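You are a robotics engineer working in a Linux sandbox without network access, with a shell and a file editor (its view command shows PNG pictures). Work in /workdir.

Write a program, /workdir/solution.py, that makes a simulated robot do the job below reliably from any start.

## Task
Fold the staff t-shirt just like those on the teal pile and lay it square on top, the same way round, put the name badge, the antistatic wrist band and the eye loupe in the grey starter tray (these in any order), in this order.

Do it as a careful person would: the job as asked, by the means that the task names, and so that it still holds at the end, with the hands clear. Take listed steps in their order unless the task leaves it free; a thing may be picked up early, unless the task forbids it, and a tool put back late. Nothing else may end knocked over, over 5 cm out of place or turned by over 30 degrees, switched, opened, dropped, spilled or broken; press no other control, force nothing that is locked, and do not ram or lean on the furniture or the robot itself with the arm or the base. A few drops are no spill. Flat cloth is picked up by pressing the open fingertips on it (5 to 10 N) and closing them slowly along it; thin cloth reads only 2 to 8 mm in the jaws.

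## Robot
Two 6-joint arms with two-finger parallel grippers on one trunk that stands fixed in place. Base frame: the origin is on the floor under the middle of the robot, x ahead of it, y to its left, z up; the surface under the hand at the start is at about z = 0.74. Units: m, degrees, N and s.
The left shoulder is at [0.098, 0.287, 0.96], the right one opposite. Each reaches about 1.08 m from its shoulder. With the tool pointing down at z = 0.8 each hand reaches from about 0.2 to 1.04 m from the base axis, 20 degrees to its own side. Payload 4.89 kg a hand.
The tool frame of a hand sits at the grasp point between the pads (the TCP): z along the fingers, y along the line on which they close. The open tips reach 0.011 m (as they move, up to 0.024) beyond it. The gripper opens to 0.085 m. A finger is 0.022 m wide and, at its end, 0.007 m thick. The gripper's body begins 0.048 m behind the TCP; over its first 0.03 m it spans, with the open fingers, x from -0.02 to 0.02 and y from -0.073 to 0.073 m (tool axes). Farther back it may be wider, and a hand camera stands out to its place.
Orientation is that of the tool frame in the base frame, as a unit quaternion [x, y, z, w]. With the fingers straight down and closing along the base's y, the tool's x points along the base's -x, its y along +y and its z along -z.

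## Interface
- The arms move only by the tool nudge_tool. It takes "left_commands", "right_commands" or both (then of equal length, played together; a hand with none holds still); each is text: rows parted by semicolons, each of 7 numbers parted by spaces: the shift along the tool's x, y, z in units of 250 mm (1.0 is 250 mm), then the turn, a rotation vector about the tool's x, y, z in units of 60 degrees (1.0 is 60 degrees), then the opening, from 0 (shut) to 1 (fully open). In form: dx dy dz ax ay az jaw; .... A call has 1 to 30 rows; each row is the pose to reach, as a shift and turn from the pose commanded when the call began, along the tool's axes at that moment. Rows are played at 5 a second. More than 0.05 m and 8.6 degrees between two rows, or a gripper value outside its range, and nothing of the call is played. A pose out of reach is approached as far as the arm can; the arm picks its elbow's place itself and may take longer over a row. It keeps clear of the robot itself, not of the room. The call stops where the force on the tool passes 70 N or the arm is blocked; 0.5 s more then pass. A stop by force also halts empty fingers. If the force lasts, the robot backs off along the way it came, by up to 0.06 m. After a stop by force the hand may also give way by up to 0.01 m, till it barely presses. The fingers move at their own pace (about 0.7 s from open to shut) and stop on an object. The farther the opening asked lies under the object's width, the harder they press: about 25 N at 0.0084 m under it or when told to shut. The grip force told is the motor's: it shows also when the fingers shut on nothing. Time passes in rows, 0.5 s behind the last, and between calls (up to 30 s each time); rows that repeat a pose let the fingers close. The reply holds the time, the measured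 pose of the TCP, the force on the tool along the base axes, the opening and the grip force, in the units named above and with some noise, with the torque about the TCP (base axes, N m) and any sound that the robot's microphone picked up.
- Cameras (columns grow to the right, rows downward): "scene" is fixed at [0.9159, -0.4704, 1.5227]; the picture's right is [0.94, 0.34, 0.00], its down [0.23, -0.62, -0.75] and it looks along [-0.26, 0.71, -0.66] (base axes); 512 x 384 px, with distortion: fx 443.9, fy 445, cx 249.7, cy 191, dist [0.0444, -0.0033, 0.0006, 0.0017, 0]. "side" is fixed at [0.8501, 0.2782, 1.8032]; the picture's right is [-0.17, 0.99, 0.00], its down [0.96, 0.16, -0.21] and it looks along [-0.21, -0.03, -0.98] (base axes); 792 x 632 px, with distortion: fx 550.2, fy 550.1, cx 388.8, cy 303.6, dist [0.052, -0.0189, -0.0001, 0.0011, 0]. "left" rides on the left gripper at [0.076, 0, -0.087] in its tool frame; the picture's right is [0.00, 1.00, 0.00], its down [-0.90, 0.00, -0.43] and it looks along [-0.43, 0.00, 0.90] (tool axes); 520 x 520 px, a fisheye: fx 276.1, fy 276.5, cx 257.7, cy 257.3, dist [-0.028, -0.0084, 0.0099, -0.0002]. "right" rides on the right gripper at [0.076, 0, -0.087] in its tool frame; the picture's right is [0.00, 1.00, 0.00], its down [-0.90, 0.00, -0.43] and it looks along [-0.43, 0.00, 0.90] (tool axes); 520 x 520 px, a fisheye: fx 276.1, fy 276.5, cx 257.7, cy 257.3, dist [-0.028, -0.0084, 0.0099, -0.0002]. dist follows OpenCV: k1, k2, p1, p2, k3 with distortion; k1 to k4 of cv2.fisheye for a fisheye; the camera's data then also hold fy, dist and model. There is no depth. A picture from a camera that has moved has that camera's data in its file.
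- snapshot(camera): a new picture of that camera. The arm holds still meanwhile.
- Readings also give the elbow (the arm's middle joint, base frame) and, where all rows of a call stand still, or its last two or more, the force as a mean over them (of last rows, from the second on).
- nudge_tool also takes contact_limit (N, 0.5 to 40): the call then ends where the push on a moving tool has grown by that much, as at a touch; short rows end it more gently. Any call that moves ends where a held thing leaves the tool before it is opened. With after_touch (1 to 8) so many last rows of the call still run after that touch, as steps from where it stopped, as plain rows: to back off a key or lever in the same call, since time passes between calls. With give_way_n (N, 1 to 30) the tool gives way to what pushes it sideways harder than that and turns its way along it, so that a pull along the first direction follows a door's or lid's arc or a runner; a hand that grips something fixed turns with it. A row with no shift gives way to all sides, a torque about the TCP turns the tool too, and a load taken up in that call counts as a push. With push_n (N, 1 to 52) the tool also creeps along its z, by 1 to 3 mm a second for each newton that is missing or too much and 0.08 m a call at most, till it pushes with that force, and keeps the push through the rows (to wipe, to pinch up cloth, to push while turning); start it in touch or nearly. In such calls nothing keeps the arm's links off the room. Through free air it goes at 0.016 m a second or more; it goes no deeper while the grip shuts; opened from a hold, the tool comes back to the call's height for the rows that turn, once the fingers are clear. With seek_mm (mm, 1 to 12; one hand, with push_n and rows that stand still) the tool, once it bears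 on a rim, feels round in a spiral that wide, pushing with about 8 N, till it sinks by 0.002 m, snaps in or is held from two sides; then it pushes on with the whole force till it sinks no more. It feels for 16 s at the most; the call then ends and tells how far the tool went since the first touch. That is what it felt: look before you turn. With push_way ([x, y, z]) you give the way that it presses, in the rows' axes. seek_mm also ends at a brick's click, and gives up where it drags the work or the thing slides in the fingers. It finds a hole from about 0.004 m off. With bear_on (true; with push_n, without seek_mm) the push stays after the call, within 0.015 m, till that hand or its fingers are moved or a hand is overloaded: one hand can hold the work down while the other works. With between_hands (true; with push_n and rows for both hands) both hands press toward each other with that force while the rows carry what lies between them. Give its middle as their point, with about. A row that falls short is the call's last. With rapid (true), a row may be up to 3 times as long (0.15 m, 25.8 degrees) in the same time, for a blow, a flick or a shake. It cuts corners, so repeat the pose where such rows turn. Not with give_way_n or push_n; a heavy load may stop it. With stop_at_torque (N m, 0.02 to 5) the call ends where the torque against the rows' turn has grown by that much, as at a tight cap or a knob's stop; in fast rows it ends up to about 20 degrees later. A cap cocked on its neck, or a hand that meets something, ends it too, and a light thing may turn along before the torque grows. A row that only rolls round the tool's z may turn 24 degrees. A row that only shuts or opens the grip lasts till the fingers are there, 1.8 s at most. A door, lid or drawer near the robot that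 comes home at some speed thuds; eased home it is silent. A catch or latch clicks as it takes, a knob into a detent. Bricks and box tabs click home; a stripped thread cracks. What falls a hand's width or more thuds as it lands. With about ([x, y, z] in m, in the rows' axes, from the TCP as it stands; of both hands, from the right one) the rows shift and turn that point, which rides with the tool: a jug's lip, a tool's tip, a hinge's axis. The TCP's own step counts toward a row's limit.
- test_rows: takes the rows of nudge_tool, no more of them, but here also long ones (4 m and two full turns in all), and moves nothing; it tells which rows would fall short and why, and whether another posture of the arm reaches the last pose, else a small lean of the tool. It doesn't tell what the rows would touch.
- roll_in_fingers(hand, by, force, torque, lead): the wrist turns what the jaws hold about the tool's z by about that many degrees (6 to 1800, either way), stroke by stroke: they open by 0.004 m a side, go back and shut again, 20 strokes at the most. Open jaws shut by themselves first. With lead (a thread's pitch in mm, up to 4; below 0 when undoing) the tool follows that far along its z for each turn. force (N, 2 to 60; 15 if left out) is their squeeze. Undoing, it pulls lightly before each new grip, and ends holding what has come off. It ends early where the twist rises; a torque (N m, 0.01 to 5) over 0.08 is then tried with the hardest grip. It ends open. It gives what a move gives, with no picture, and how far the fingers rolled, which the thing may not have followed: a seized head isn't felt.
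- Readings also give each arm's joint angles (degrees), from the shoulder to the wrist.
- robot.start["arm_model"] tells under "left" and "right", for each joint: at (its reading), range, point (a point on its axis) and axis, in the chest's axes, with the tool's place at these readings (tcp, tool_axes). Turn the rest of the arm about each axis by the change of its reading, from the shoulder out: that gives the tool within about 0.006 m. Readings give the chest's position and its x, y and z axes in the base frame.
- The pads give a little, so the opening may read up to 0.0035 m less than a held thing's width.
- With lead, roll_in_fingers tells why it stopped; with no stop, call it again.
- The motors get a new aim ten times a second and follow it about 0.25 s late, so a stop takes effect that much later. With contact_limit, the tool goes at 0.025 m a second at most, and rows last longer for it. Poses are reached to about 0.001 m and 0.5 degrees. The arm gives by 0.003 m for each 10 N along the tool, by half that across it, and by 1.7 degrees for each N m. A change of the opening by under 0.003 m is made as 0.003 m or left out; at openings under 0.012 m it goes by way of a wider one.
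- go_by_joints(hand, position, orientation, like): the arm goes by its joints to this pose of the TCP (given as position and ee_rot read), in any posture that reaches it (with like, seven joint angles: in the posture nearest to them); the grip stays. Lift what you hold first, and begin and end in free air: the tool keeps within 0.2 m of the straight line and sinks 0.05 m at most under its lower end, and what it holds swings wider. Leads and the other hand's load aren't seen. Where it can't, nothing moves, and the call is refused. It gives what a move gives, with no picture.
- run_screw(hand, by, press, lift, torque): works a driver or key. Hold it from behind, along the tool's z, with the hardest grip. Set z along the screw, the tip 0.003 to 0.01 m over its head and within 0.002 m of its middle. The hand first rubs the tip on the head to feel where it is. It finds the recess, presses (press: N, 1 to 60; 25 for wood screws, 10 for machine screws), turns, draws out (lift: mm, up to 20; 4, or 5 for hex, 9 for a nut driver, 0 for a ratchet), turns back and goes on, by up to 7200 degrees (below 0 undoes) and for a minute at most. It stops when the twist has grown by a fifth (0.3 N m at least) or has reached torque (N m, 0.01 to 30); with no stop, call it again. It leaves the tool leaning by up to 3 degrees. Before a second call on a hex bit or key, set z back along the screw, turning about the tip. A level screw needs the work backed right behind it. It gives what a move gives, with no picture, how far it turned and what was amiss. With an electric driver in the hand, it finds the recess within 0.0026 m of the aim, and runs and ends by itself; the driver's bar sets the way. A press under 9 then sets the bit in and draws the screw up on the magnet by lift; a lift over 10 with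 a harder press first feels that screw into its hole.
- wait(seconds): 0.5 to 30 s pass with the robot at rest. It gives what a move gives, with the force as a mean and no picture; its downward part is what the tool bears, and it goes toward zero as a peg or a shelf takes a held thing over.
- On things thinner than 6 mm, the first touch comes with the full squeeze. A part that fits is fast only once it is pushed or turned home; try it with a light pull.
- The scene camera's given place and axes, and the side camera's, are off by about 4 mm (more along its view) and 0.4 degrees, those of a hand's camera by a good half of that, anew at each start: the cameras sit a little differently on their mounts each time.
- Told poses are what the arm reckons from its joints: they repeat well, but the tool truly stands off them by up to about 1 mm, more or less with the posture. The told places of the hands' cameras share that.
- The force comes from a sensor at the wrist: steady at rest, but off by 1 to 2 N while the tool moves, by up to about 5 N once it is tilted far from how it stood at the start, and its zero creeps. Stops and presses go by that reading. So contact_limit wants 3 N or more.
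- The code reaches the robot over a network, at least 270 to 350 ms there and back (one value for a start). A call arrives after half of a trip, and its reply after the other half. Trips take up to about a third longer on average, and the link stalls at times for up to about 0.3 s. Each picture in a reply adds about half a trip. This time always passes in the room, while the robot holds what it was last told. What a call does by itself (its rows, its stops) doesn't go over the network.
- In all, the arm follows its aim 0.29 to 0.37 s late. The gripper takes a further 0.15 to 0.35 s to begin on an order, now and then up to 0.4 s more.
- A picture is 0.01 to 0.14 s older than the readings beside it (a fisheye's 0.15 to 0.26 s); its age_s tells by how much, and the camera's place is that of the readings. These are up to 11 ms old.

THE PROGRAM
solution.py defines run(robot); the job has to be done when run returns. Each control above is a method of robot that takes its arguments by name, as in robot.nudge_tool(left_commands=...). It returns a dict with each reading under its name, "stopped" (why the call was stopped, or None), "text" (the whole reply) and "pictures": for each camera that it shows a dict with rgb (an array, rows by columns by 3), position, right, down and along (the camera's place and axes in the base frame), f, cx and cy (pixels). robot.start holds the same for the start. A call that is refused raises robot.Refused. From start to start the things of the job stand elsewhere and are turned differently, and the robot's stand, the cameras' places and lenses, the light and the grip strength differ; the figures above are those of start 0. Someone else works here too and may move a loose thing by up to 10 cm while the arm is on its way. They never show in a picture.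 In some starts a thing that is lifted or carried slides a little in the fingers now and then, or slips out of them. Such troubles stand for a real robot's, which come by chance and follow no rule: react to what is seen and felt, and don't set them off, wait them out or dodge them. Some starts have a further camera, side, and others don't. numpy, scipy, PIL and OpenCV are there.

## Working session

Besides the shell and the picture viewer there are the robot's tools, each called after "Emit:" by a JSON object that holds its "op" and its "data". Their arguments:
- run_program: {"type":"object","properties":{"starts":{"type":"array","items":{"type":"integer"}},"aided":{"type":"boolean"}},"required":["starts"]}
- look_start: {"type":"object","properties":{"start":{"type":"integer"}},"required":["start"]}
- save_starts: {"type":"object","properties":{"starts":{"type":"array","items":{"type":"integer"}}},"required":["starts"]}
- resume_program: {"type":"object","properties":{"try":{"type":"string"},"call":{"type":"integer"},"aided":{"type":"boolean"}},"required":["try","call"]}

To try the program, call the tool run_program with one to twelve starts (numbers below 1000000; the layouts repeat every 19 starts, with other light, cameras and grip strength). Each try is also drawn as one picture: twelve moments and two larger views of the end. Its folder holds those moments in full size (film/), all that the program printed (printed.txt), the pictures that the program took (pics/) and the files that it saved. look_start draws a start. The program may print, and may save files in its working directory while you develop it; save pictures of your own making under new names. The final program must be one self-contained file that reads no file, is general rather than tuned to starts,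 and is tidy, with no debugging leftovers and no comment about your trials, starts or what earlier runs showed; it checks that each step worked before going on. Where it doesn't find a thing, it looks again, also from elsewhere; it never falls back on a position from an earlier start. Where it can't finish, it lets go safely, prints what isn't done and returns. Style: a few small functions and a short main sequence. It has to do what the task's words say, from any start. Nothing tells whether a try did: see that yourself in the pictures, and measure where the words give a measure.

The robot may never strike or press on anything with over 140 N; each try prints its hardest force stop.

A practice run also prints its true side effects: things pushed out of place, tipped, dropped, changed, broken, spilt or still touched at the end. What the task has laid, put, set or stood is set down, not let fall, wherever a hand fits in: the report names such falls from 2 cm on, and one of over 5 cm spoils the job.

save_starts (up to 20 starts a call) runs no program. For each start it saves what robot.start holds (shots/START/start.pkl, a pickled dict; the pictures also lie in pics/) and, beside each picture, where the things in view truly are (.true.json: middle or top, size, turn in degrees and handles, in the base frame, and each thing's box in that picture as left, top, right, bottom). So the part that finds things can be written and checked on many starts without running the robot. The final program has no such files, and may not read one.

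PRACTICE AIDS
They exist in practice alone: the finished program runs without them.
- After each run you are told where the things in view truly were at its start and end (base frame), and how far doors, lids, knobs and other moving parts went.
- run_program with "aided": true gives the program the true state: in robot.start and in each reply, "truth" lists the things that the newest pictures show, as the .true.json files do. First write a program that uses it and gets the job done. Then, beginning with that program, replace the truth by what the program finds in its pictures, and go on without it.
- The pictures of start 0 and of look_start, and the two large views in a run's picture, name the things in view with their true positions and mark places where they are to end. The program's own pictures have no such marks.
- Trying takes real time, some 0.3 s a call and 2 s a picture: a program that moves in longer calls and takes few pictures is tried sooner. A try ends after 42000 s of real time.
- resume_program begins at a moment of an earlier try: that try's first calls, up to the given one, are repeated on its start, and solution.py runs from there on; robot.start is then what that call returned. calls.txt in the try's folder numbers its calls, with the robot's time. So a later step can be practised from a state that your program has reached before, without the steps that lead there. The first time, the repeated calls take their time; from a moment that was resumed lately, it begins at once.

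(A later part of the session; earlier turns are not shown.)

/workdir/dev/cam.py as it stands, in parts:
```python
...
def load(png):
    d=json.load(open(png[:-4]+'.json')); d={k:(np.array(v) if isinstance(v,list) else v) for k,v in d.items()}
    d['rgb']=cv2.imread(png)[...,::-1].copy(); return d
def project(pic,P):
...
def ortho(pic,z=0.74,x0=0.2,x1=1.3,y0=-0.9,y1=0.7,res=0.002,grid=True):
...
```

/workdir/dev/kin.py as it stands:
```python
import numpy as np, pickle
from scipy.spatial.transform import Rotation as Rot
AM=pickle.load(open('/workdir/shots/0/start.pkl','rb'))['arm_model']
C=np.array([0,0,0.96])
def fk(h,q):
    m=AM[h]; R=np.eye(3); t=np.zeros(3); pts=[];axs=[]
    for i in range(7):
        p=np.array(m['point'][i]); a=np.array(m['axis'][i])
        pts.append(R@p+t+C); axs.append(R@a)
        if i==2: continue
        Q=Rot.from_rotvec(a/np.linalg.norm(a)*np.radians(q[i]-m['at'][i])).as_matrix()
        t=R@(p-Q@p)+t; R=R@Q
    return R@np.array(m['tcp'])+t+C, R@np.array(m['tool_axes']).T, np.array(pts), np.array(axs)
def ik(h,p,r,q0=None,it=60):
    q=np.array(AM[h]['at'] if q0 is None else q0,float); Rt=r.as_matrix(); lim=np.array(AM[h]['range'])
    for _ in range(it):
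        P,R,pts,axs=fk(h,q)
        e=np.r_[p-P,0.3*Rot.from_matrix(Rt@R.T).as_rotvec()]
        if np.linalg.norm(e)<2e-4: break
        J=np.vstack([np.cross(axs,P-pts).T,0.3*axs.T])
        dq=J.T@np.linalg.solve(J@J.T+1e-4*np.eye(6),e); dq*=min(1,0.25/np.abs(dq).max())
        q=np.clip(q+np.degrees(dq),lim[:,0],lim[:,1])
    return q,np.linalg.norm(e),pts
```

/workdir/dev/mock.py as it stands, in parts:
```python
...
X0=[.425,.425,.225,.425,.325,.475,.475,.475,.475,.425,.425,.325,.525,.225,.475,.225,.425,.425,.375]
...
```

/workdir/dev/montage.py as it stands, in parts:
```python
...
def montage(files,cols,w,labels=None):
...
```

Emit:
{"op": "run_program", "data": {"starts": [0,2,4], "aided": true}}

```text
start 0: the program ran to its end; ended at 73 s after 26 calls; force stops 0; side effects: none; picture: runs/005_start0/film.png
truly, at the start (base frame, m): teal staff t-shirt middle [0.64, -0.113, 0.784], its own corners (two of the hem, then the upper outer ends) [[0.545, -0.114, 0.744], [0.652, -0.095, 0.742], [0.55, -0.235, 0.752], [0.575, -0.048, 0.741]], the middle of its top edge [0.748, -0.153, 0.744], 12% lying open; name badge middle [0.488, 0.315, 0.748], turned 110.0 degrees; grey starter tray inside top [0.738, 0.256, 0.744], turned -106.0 degrees; antistatic wrist band middle [0.578, 0.315, 0.749], turned -102.0 degrees; eye loupe middle [0.587, 0.391, 0.757], turned -166.0 degrees
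truly, at the end (base frame, m): teal staff t-shirt middle [0.727, -0.175, 0.748], its own corners (two of the hem, then the upper outer ends) [[0.888, 0.021, 0.742], [0.985, -0.405, 0.742], [0.531, -0.496, 0.741], [0.523, 0.144, 0.755]], the middle of its top edge [0.694, -0.179, 0.757], 66% lying open; name badge middle [0.488, 0.315, 0.748], turned 110.0 degrees; grey starter tray inside top [0.738, 0.256, 0.744], turned -106.0 degrees; antistatic wrist band middle [0.578, 0.315, 0.749], turned -102.0 degrees; eye loupe middle [0.587, 0.391, 0.757], turned -166.0 degrees
 -0.419, 1.101] f=[-1.7, 0.8, 2.0] w=0.0029
    own [[0.607, -0.01, 0.741], [0.733, -0.23, 0.745], [0.658, -0.42, 1.085], [0.743, -0.117, 0.741]] neck [0.61, -0.397, 0.742] open 0.22 top 1.102
diagonal t=35.6 real=377 l p=[0.8528, 0.1673, 1.2453] f=[-0.1, -1.5, -0.1] w=0.0083 r p=[0.8498, -0.5014, 1.2499] f=[-2.7, 3.1, 4.7] w=0.0029
    own [[0.868, 0.148, 1.205], [0.89, -0.032, 0.944], [0.856, -0.505, 1.236], [0.922, 0.044, 0.84]] neck [0.889, -0.305, 0.926] open 0.14 top 1.258
laid t=41.4 real=444 l p=[0.4698, 0.1272, 0.8009] f=[0.0, 0.5, 0.1] w=0.0083 r p=[0.4703, -0.502, 0.849] f=[-0.5, -0.7, -0.2] w=0.0029
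    own [[0.453, 0.117, 0.755], [0.761, -0.054, 0.742], [0.464, -0.504, 0.834], [0.884, 0.018, 0.741]] neck [0.785, -0.34, 0.742] open 0.57 top 0.846
looked t=46.1 real=487 l p=[0.649, -0.0997, 1.1499] f=[-0.2, 0.4, 0.0] w=0.0848 r p=[0.4701, -0.5019, 0.8492] f=[-0.9, 0.8, 0.5] w=0.0029
    own [[0.45, 0.125, 0.741], [0.762, -0.054, 0.742], [0.464, -0.504, 0.835], [0.884, 0.018, 0.741]] neck [0.785, -0.34, 0.742] open 0.58 top 0.846
pinched t=53.2 real=546 l p=[0.8861, 0.0153, 0.7679] f=[-0.9, -1.7, 7.3] w=0.0016 r p=[0.4699, -0.5018, 0.8495] f=[-0.5, 0.6, -0.2] w=0.0029
    own [[0.45, 0.125, 0.741], [0.762, -0.054, 0.742], [0.464, -0.504, 0.835], [0.877, 0.02, 0.742]] neck [0.785, -0.336, 0.742] open 0.58 top 0.846
sleeves t=58.0 real=585 l p=[0.6503, 0.1285, 1.3759] f=[0.6, -1.3, -0.4] w=0.0016 r p=[0.6506, -0.4702, 1.3805] f=[-2.6, 2.4, 4.9] w=0.0029
    own [[0.643, 0.025, 0.79], [0.688, -0.432, 0.831], [0.66, -0.472, 1.368], [0.656, 0.124, 1.349]] neck [0.689, -0.194, 1.166] open 0.14 top 1.393
forward t=62.6 real=619 l p=[0.9699, 0.1302, 1.3002] f=[0.5, -1.4, 0.9] w=0.0016 r p=[0.9697, -0.4701, 1.2998] f=[-4.6, 3.9, 5.8] w=0.0029
    own [[0.929, 0.013, 0.742], [1.029, -0.433, 0.762], [0.984, -0.472, 1.292], [0.986, 0.126, 1.277]] neck [1.001, -0.193, 1.099] open 0.15 top 1.32
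flat t=66.9 real=655 l p=[0.5263, 0.1308, 0.7989] f=[0.3, -0.1, -0.1] w=0.0016 r p=[0.5251, -0.4714, 0.8008] f=[-0.3, 1.0, -0.5] w=0.0029
    own [[0.888, 0.022, 0.742], [0.985, -0.405, 0.742], [0.519, -0.472, 0.786], [0.508, 0.138, 0.779]] neck [0.694, -0.179, 0.757] open 0.65 top 0.798
end t=72.1 real=673 l p=[0.4497, 0.3004, 1.0994] f=[0.1, 0.1, 0.6] w=0.0848 r p=[0.6809, -0.1709, 1.2198] f=[-0.5, -0.3, -0.8] w=0.0848
    own [[0.888, 0.021, 0.742], [0.985, -0.405, 0.742], [0.531, -0.496, 0.741], [0.523, 0.144, 0.755]] neck [0.694, -0.179, 0.757] open 0.66 top 0.777

start 2: the program ran to its end; ended at 77 s after 26 calls; force stops 0; side effects: none; picture: runs/005_start2/film.png
truly, at the start (base frame, m): teal staff t-shirt middle [0.467, -0.084, 0.784], its own corners (two of the hem, then the upper outer ends) [[0.373, -0.091, 0.745], [0.478, -0.066, 0.742], [0.384, -0.211, 0.752], [0.4, -0.023, 0.741]], the middle of its top edge [0.577, -0.119, 0.744], 12% lying open; name badge middle [0.297, 0.359, 0.748], turned 175.0 degrees; grey starter tray inside top [0.562, 0.31, 0.744], turned -94.0 degrees; antistatic wrist band middle [0.375, 0.289, 0.749], turned 55.0 degrees; eye loupe middle [0.421, 0.435, 0.757], turned -71.0 degrees; grey starter tray middle [0.562, 0.31, 0.755], turned -94.0 degrees
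truly, at the end (base frame, m): teal staff t-shirt middle [0.487, -0.118, 0.746], its own corners (two of the hem, then the upper outer ends) [[0.754, 0.189, 0.743], [0.839, -0.276, 0.752], [0.329, -0.472, 0.747], [0.316, 0.133, 0.764]], the middle of its top edge [0.497, -0.154, 0.746], 70% lying open; name badge middle [0.297, 0.359, 0.748], turned 175.0 degrees; grey starter tray inside top [0.562, 0.31, 0.744], turned -94.0 degrees; antistatic wrist band middle [0.375, 0.289, 0.749], turned 55.0 degrees; eye loupe middle [0.421, 0.435, 0.757], turned -71.0 degrees; grey starter tray middle [0.562, 0.31, 0.755], turned -94.0 degrees
.4753, -0.4206, 1.1012] f=[0.2, -0.2, 0.1] w=0.0025
    own [[0.508, 0.094, 0.744], [0.54, -0.206, 0.745], [0.488, -0.42, 1.08], [0.559, -0.082, 0.741]] neck [0.442, -0.375, 0.742] open 0.23 top 1.097
diagonal t=33.6 real=341 l p=[0.6744, 0.1706, 1.2464] f=[-1.3, -1.2, -0.5] w=0.0039 r p=[0.6751, -0.4996, 1.2508] f=[0.6, -0.1, 0.3] w=0.0025
    own [[0.682, 0.173, 1.222], [0.679, -0.066, 0.883], [0.696, -0.5, 1.236], [0.693, -0.031, 0.753]] neck [0.686, -0.375, 0.891] open 0.16 top 1.257
laid t=39.4 real=406 l p=[0.2948, 0.1277, 0.8003] f=[0.5, -0.1, -0.6] w=0.0039 r p=[0.2954, -0.5004, 0.8497] f=[0.9, 0.4, 0.0] w=0.0025
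    own [[0.285, 0.137, 0.778], [0.634, -0.074, 0.741], [0.3, -0.499, 0.825], [0.705, -0.039, 0.741]] neck [0.635, -0.393, 0.745] open 0.48 top 0.842
looked t=44.1 real=453 l p=[0.4742, -0.0992, 1.1511] f=[0.3, 0.2, -0.7] w=0.0851 r p=[0.2952, -0.4996, 0.8501] f=[0.4, 0.4, 0.0] w=0.0025
    own [[0.28, 0.139, 0.748], [0.634, -0.074, 0.741], [0.3, -0.498, 0.826], [0.705, -0.039, 0.741]] neck [0.634, -0.393, 0.745] open 0.49 top 0.842
pinched t=56.4 real=597 l p=[0.706, -0.0421, 0.7685] f=[1.2, -0.2, 6.8] w=0.0067 r p=[0.2952, -0.4996, 0.8501] f=[0.6, 0.4, 0.0] w=0.0025
    own [[0.28, 0.139, 0.748], [0.634, -0.073, 0.742], [0.3, -0.498, 0.826], [0.703, -0.04, 0.749]] neck [0.632, -0.382, 0.744] open 0.48 top 0.842
sleeves t=61.4 real=657 l p=[0.4766, 0.1278, 1.378] f=[-0.7, -1.1, 1.0] w=0.0064 r p=[0.4758, -0.4709, 1.3796] f=[1.4, -0.5, 0.1] w=0.0025
    own [[0.503, 0.128, 0.885], [0.503, -0.324, 0.836], [0.499, -0.472, 1.371], [0.489, 0.118, 1.365]] neck [0.548, -0.17, 1.192] open 0.15 top 1.39
forward t=66.0 real=720 l p=[0.8254, 0.1295, 1.3005] f=[-2.2, -1.9, 1.2] w=0.0064 r p=[0.8251, -0.4715, 1.2989] f=[2.2, -0.6, 0.6] w=0.0025
    own [[0.863, 0.129, 0.812], [0.902, -0.321, 0.77], [0.85, -0.472, 1.299], [0.843, 0.123, 1.293]] neck [0.888, -0.167, 1.126] open 0.14 top 1.325
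flat t=70.4 real=776 l p=[0.3243, 0.1289, 0.8003] f=[0.7, -0.5, 0.0] w=0.0064 r p=[0.3242, -0.4669, 0.8023] f=[-0.1, 1.8, 5.6] w=0.0025
    own [[0.754, 0.189, 0.743], [0.839, -0.276, 0.752], [0.329, -0.466, 0.777], [0.321, 0.13, 0.78]] neck [0.497, -0.154, 0.746] open 0.69 top 0.794
end t=75.6 real=811 l p=[0.4509, 0.2998, 1.0998] f=[-0.1, 0.2, -1.0] w=0.0851 r p=[0.5264, -0.1712, 1.2184] f=[0.0, 0.4, -0.1] w=0.0848
    own [[0.754, 0.189, 0.743], [0.839, -0.276, 0.752], [0.329, -0.472, 0.747], [0.316, 0.133, 0.764]] neck [0.497, -0.154, 0.746] open 0.7 top 0.786

start 4: the program ran to its end; ended at 79 s after 26 calls; force stops 0; side effects: none; picture: runs/005_start4/film.png
truly, at the start (base frame, m): teal staff t-shirt middle [0.553, -0.156, 0.784], its own corners (two of the hem, then the upper outer ends) [[0.458, -0.149, 0.744], [0.566, -0.139, 0.742], [0.452, -0.27, 0.752], [0.495, -0.086, 0.741]], the middle of its top edge [0.657, -0.207, 0.744], 12% lying open; name badge middle [0.384, 0.349, 0.748], turned 157.0 degrees; grey starter tray inside top [0.649, 0.384, 0.744], turned -98.0 degrees; antistatic wrist band middle [0.465, 0.276, 0.749], turned -81.0 degrees; eye loupe middle [0.453, 0.423, 0.757], turned -40.0 degrees; grey starter tray middle [0.649, 0.384, 0.755], turned -98.0 degrees
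truly, at the end (base frame, m): teal staff t-shirt middle [0.622, -0.165, 0.748], its own corners (two of the hem, then the upper outer ends) [[0.925, 0.087, 0.742], [0.923, -0.363, 0.742], [0.432, -0.496, 0.741], [0.431, 0.139, 0.761]], the middle of its top edge [0.609, -0.18, 0.747], 70% lying open; name badge middle [0.384, 0.349, 0.748], turned 157.0 degrees; grey starter tray inside top [0.649, 0.384, 0.744], turned -98.0 degrees; antistatic wrist band middle [0.465, 0.276, 0.749], turned -81.0 degrees; eye loupe middle [0.453, 0.423, 0.757], turned -40.0 degrees; grey starter tray middle [0.649, 0.384, 0.755], turned -98.0 degrees
75, -0.4197, 1.0992] f=[-0.8, -1.1, -0.4] w=0.0041
    own [[0.555, 0.034, 0.744], [0.645, -0.174, 0.756], [0.577, -0.421, 1.086], [0.635, -0.117, 0.741]] neck [0.518, -0.303, 0.754] open 0.23 top 1.095
diagonal t=36.3 real=408 l p=[0.773, 0.1705, 1.2482] f=[0.9, 0.3, -1.8] w=0.0079 r p=[0.775, -0.5005, 1.2498] f=[-2.2, -2.6, 0.3] w=0.0041
    own [[0.785, 0.174, 1.22], [0.797, -0.029, 0.939], [0.78, -0.504, 1.238], [0.805, 0.057, 0.848]] neck [0.792, -0.298, 0.923] open 0.14 top 1.257
laid t=41.9 real=469 l p=[0.395, 0.1282, 0.7992] f=[1.1, 0.2, -0.9] w=0.0079 r p=[0.3947, -0.4997, 0.8504] f=[0.1, -0.2, 0.0] w=0.0041
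    own [[0.386, 0.138, 0.772], [0.697, -0.061, 0.744], [0.388, -0.502, 0.835], [0.799, 0.023, 0.741]] neck [0.707, -0.336, 0.742] open 0.53 top 0.841
looked t=46.9 real=513 l p=[0.5773, -0.1008, 1.1487] f=[0.8, 0.7, -0.9] w=0.0852 r p=[0.3947, -0.5, 0.8503] f=[-0.1, 0.1, -0.6] w=0.0041
    own [[0.403, 0.156, 0.761], [0.697, -0.061, 0.744], [0.388, -0.503, 0.835], [0.799, 0.023, 0.741]] neck [0.707, -0.336, 0.742] open 0.53 top 0.841
pinched t=58.8 real=624 l p=[0.7981, 0.0237, 0.7674] f=[1.3, -0.6, 6.8] w=0.0043 r p=[0.3946, -0.4997, 0.8505] f=[0.3, 0.2, -0.6] w=0.0041
    own [[0.403, 0.156, 0.761], [0.698, -0.058, 0.745], [0.388, -0.502, 0.835], [0.799, 0.024, 0.74]] neck [0.706, -0.329, 0.742] open 0.53 top 0.842
sleeves t=63.5 real=667 l p=[0.5766, 0.1262, 1.3766] f=[1.6, 0.1, -2.5] w=0.0041 r p=[0.5746, -0.4684, 1.3797] f=[-2.3, -3.7, 0.8] w=0.0041
    own [[0.578, 0.051, 0.816], [0.601, -0.405, 0.828], [0.584, -0.471, 1.368], [0.598, 0.114, 1.363]] neck [0.634, -0.191, 1.164] open 0.16 top 1.392
forward t=68.1 real=723 l p=[0.9251, 0.1307, 1.3005] f=[1.1, 0.3, -2.8] w=0.0041 r p=[0.9256, -0.4692, 1.2991] f=[-2.8, -4.9, 1.6] w=0.0041
    own [[0.959, 0.054, 0.746], [1.0, -0.4, 0.761], [0.938, -0.471, 1.292], [0.951, 0.121, 1.296]] neck [0.977, -0.187, 1.098] open 0.14 top 1.319
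flat t=72.5 real=770 l p=[0.4257, 0.129, 0.7998] f=[1.4, 0.5, -0.6] w=0.0041 r p=[0.4241, -0.4704, 0.8005] f=[0.1, 0.1, -0.2] w=0.0041
    own [[0.925, 0.087, 0.742], [0.923, -0.363, 0.742], [0.418, -0.473, 0.784], [0.427, 0.128, 0.773]] neck [0.609, -0.18, 0.747] open 0.7 top 0.791
end t=77.6 real=797 l p=[0.4521, 0.2999, 1.0993] f=[0.4, 0.7, -1.0] w=0.0852 r p=[0.6263, -0.1687, 1.2185] f=[0.8, 0.4, -0.3] w=0.0847
    own [[0.925, 0.087, 0.742], [0.923, -0.363, 0.742], [0.432, -0.496, 0.741], [0.431, 0.139, 0.761]] neck [0.609, -0.18, 0.747] open 0.7 top 0.777
```

```bash
cd /workdir; ls runs/005_start0/pics/*.png | tr '\n' ' '; head -8 runs/005_start0/printed.txt | cut -c1-220; cat runs/005_start0/calls.txt | tr '\n' ';'; cd dev; python3 -c "
from cam import *; from montage import montage; import glob
ims=[];L=[]
for s,x0 in((0,.425),(2,.225),(4,.325)):
    l=sorted(glob.glob(f'../runs/005_start{s}/pics/*_left.png')); r=sorted(glob.glob(f'../runs/005_start{s}/pics/*_right.png'))
    for f in (l[1],l[3],r[-1]):
        ims.append(ortho(load(f),x0=x0-0.05,x1=x0+0.75,y0=-0.65,y1=0.35,res=0.0015)); L.append(f[8:])
cv2.imwrite('/tmp/m.jpg',montage(ims,3,666,L))
"
```

```text
runs/005_start0/pics/000_left.png runs/005_start0/pics/000_right.png runs/005_start0/pics/000_scene.png runs/005_start0/pics/000_side.png runs/005_start0/pics/006_scene.png runs/005_start0/pics/008_left.png runs/005_start0/pics/015_scene.png runs/005_start0/pics/016_left.png runs/005_start0/pics/017_right.png runs/005_start0/pics/021_left.png runs/005_start0/pics/027_scene.png runs/005_start0/pics/028_left.png runs/005_start0/pics/029_right.png runs/005_start0/pics/035_right.png runs/005_start0/pics/036_scene.png pinched t=11.5 real=106 l p=[0.4111, 0.3812, 1.1149] f=[-0.5, -0.7, 0.1] w=0.0851 r p=[0.5511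, -0.2348, 0.7666] f=[0.4, -1.3, 6.9] w=0.0056
    own [[0.545, -0.114, 0.744], [0.652, -0.095, 0.742], [0.548, -0.241, 0.753], [0.575, -0.048, 0.741]] neck [0.748, -0.153, 0.744] open 0.11 top 0.884
hung t=16.8 real=157 l p=[0.4502, 0.2999, 1.1001] f=[-0.4, 0.5, 0.2] w=0.0851 r p=[0.6616, -0.0241, 1.5276] f=[-3.2, 3.1, 2.4] w=0.0029
    own [[0.622, 0.024, 0.767], [0.69, -0.072, 0.987], [0.671, -0.017, 1.518], [0.684, -0.1, 0.85]] neck [0.609, 0.025, 1.18] open 0.08 top 1.545
trailed t=21.8 real=205 l p=[0.6094, 0.0508, 1.05] f=[0.1, -0.4, 0.1] w=0.0851 r p=[0.6592, -0.4189, 1.1009] f=[-1.7, 1.1, 1.4] w=0.0029
    own [[0.621, -0.009, 0.741], [0.733, -0.23, 0.745], [0.659, -0.42, 1.085], [0.743, -0.117, 0.741]] neck [0.612, -0.399, 0.742] open 0.23 top 1.102
pinched t=30.4 real=308 l p=[0.623, -0.0193, 0.7705] f=[1.1, -0.1, 6.4] w=0.0091 r p=[0.659, -0.419, 1.101] f=[-1.7, 0.8, 2.0] w=0.0029
    own [[0.607, -0.01, 0.741], [0.733, -0.23, 0.745], [0.658, -0.42, 1.085], [0.743, -0.117, 0.741]] neck [0.61, -0.397, 0.742] open 0.22 top 1.102
1 2.8 s nudge_tool;2 11.5 s nudge_tool;3 16.8 s nudge_tool;4 17.1 s snapshot;5 21.8 s nudge_tool;6 22.1 s snapshot;7 26.0 s nudge_tool;8 30.4 s nudge_tool;9 35.6 s nudge_tool;10 36.0 s snapshot;11 36.5 s snapshot;12 37.0 s snapshot;13 41.4 s nudge_tool;14 46.1 s nudge_tool;15 46.5 s snapshot;16 49.8 s nudge_tool;17 53.2 s nudge_tool;18 58.0 s nudge_tool;19 58.4 s snapshot;20 58.9 s snapshot;21 59.4 s snapshot;22 62.6 s nudge_tool;23 66.9 s nudge_tool;24 72.1 s nudge_tool;25 72.5 s snapshot;26 73.1 s snapshot;
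```

View /tmp/m.jpg

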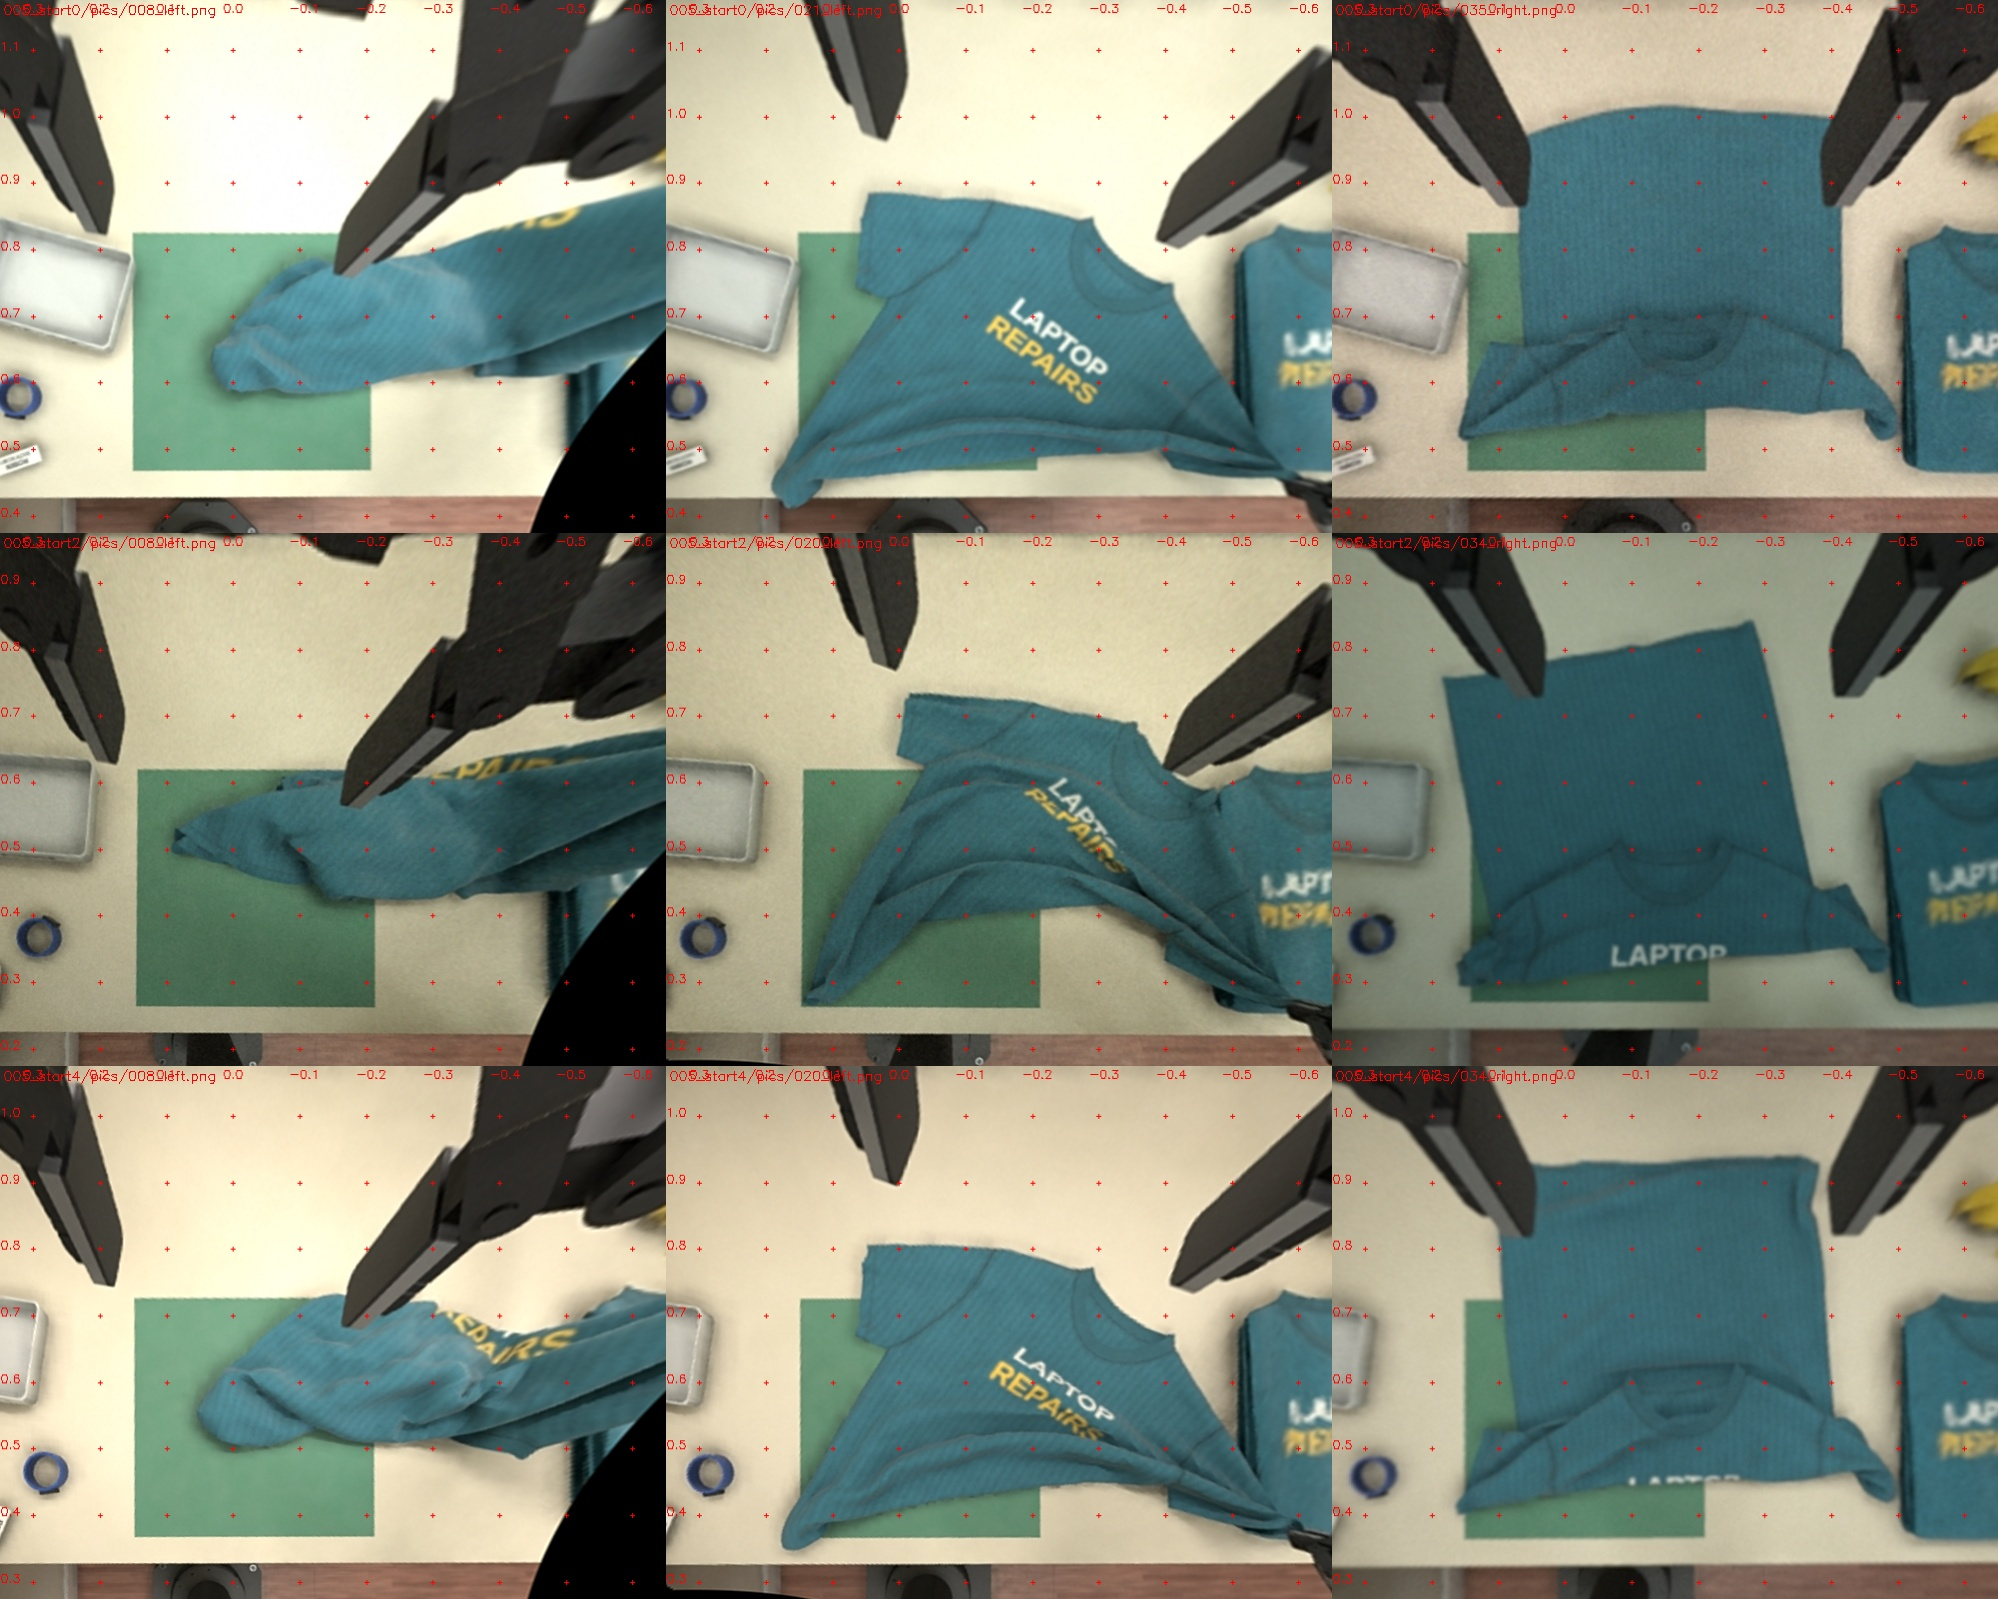

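```bash
cd /workdir/dev; python3 -c "
from cam import *
a=ortho(load('../runs/005_start0/pics/021_left.png'),z=0.745,x0=0.38,x1=0.95,y0=-0.6,y1=0.22,res=0.0008)
b=ortho(load('../runs/005_start2/pics/034_right.png'),z=0.745,x0=0.28,x1=0.85,y0=-0.52,y1=0.24,res=0.0008)
n=min(len(a),len(b)); cv2.imwrite('/tmp/m.jpg',np.hstack([a[:n],b[:n]]))
"
```

```text
(no output)
```

View /tmp/m.jpg

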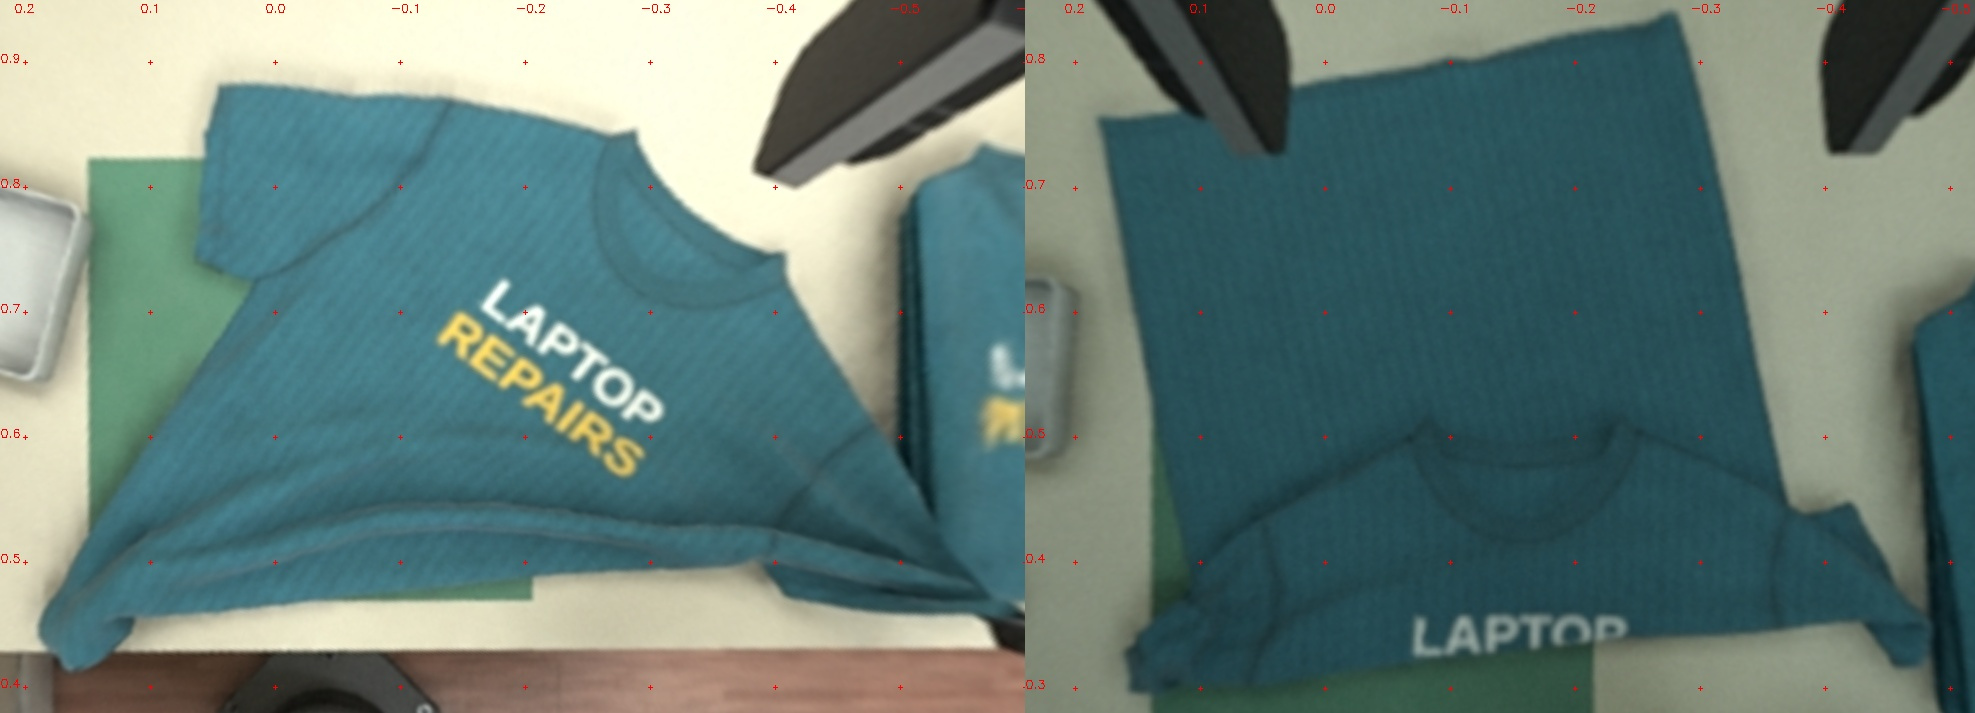

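```bash
cd /workdir/dev; python3 -c "
from cam import *
ims=[]
for z in (0.765,0.779):
  for f in ('002','007','013'):
    ims.append(ortho(load(f'../runs/003_start0/pics/{f}_right.png'),z=z,x0=0.42,x1=0.88,y0=-0.83,y1=-0.44,res=0.0007))
cv2.imwrite('/tmp/m.jpg',np.vstack([np.hstack(ims[:3]),np.hstack(ims[3:])]))
"
```

```text
(no output)
```

View /tmp/m.jpg

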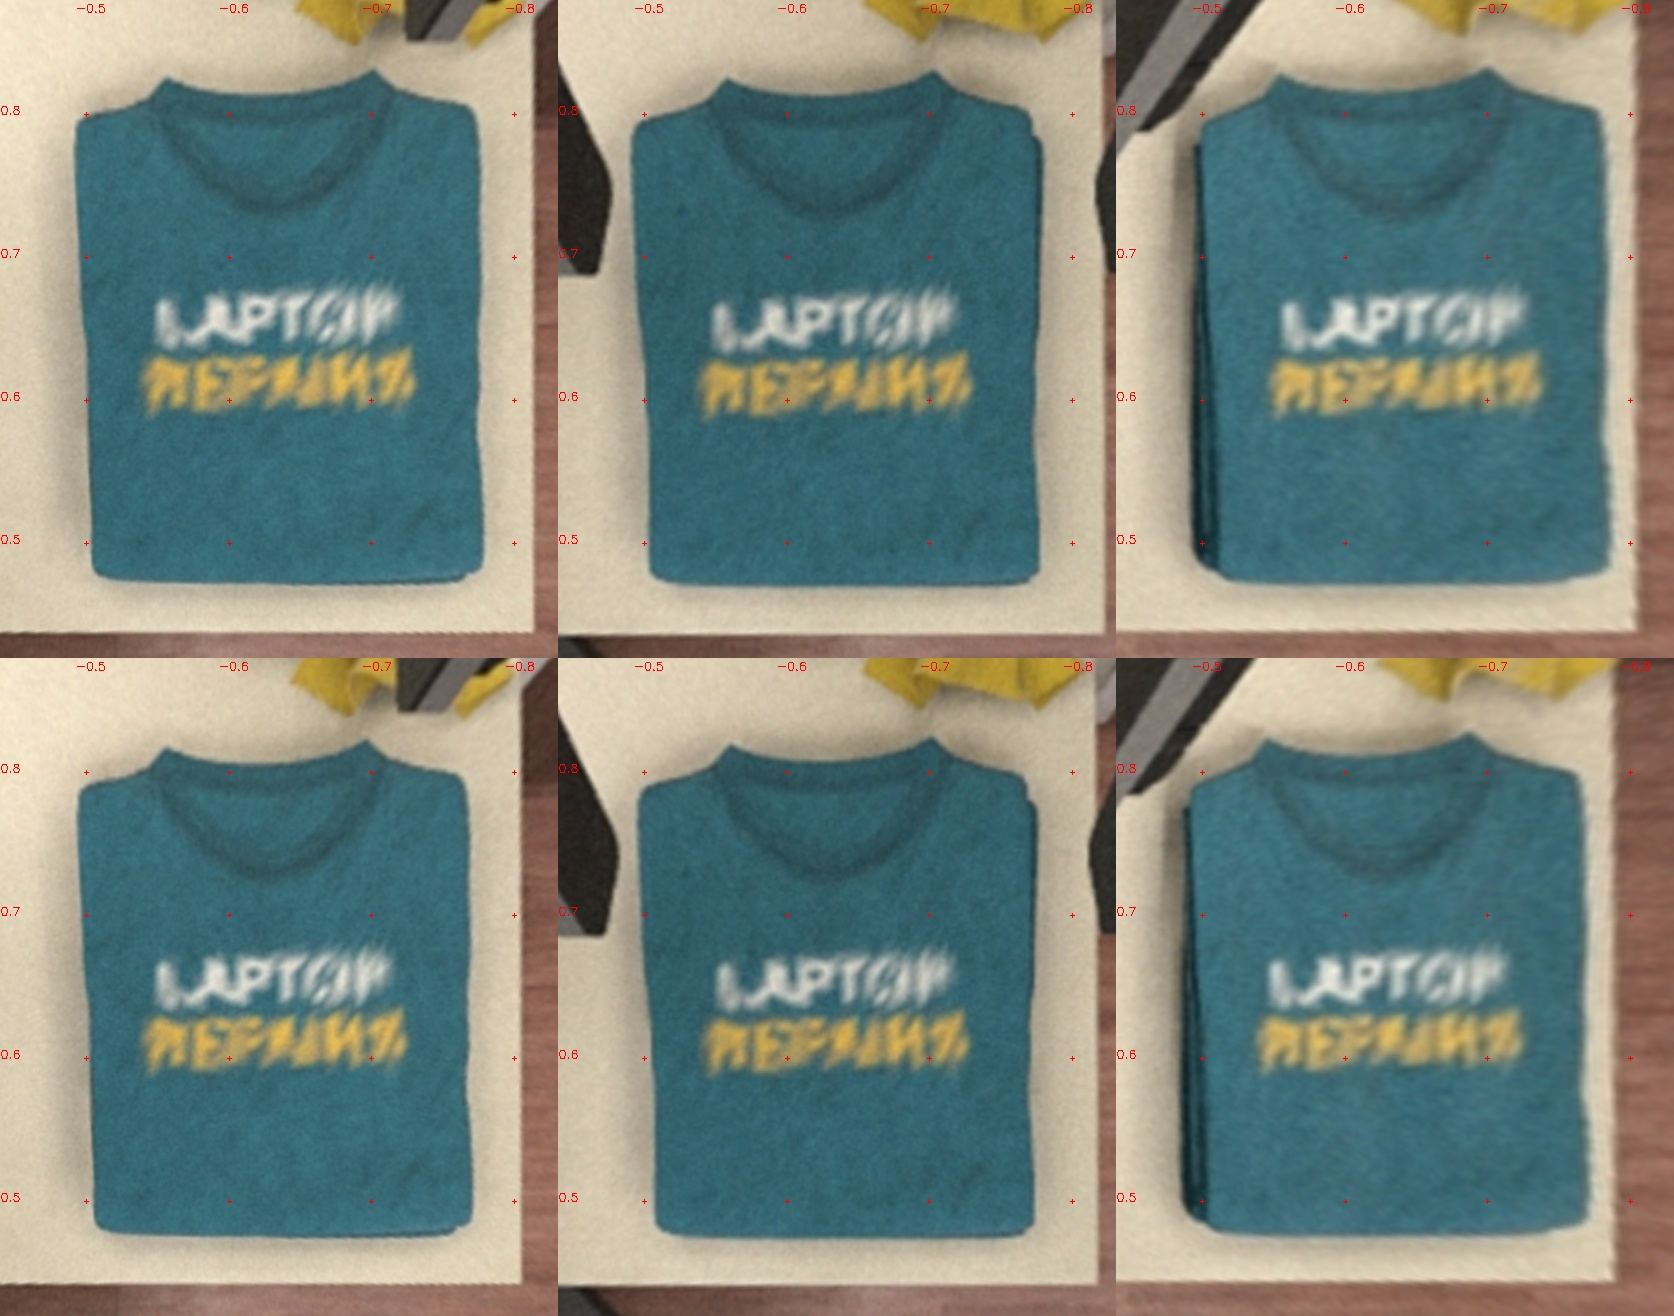

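```bash
cd /workdir/dev; python3 -c "
from cam import *; import glob
from mock import X0
np.set_printoptions(precision=2,suppress=True,linewidth=200)
for s in range(19):
  T={t['name']:t for t in json.load(open(f'../shots/{s}/pics/000_right.true.json'))['things']}
  c=np.array(T['teal staff t-shirt']['centre'])
  out=[]
  for cam in('right','left'):
    p=load(f'../shots/{s}/pics/000_{cam}.png'); im=cv2.GaussianBlur(p['rgb'],(0,0),1.5).astype(float)
    def col(P):
        u,v=project(p,P).round().astype(int); u=np.clip(u,4,515); return np.median(im[v-4:v+5,u-4:u+5].reshape(-1,3),0)
    for P in (c+[-0.05,0.03,0.03],[X0[s]+0.08,0.1,0.74],[X0[s]+0.03,0.23,0.74]):
        k=col(P); out.append('%3d(%.2f %.2f)'%(k[1],k[0]/k[1],k[2]/k[1]))
  print(s,*out)
"
```

```text
0  95(0.59 1.08) 117(0.71 0.79) 181(1.08 0.87) 109(0.57 1.07) 156(0.69 0.80) 236(1.01 0.87)
1  52(0.56 1.00) 121(0.73 0.73) 183(1.08 0.79)  78(0.59 0.97) 131(0.72 0.73) 199(1.07 0.80)
2  61(0.48 1.08)  84(0.61 0.80) 126(0.94 0.86)  75(0.56 1.00) 122(0.69 0.76) 181(1.03 0.83)
3  74(0.57 1.04) 144(0.72 0.77) 219(1.07 0.84)  94(0.60 1.06) 154(0.71 0.81) 224(1.03 0.90)
4  87(0.57 1.07) 126(0.70 0.80) 190(1.04 0.86)  84(0.58 1.04) 148(0.72 0.79) 219(1.05 0.85)
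5 117(0.57 1.10) 149(0.68 0.81) 233(1.01 0.89)  81(0.56 1.09) 131(0.67 0.80) 207(1.00 0.89)
6  67(0.67 1.04) 128(0.76 0.77) 195(1.13 0.84)  84(0.52 1.13) 135(0.67 0.85) 208(0.98 0.92)
7  64(0.61 1.03) 119(0.72 0.76) 181(1.09 0.83)  85(0.59 1.00) 134(0.73 0.75) 200(1.08 0.81)
8  77(0.60 1.03) 132(0.73 0.74) 205(1.11 0.81) 114(0.61 1.03) 167(0.71 0.77) 254(1.00 0.85)
9  63(0.60 1.00) 129(0.76 0.74) 192(1.11 0.81)  89(0.62 0.98) 133(0.76 0.74) 199(1.11 0.81)
10  72(0.99 0.94) 154(0.69 0.83) 220(1.01 0.89)  83(0.53 1.08) 147(0.67 0.84) 214(0.98 0.90)
11  65(0.54 1.03)  82(0.67 0.74) 131(1.03 0.82)  64(0.56 0.97) 107(0.69 0.72) 170(1.05 0.80)
12  82(0.65 0.96) 116(0.77 0.72) 187(1.14 0.79)  80(0.60 0.99) 121(0.74 0.74) 192(1.10 0.82)
13  81(0.57 1.06) 113(0.70 0.80) 165(1.04 0.85)  88(0.57 1.03) 148(0.69 0.80) 213(1.03 0.86)
14  70(0.57 1.10) 116(0.66 0.81) 183(1.01 0.87)  77(0.58 1.06) 136(0.68 0.80) 211(1.01 0.88)
15  78(0.54 1.06) 100(0.68 0.79) 157(1.03 0.85)  62(0.56 1.00) 111(0.70 0.77) 173(1.05 0.83)
16  87(0.59 1.03) 132(0.70 0.76) 208(1.04 0.83)  83(0.54 1.01) 120(0.68 0.77) 193(1.02 0.83)
17  51(1.02 0.86) 177(0.72 0.80) 248(1.02 0.85)  76(0.62 1.05) 156(0.74 0.81) 220(1.05 0.87)
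18  54(0.57 1.04) 108(0.69 0.75) 164(1.05 0.82)  64(0.56 1.00) 114(0.68 0.76) 170(1.04 0.83)
```

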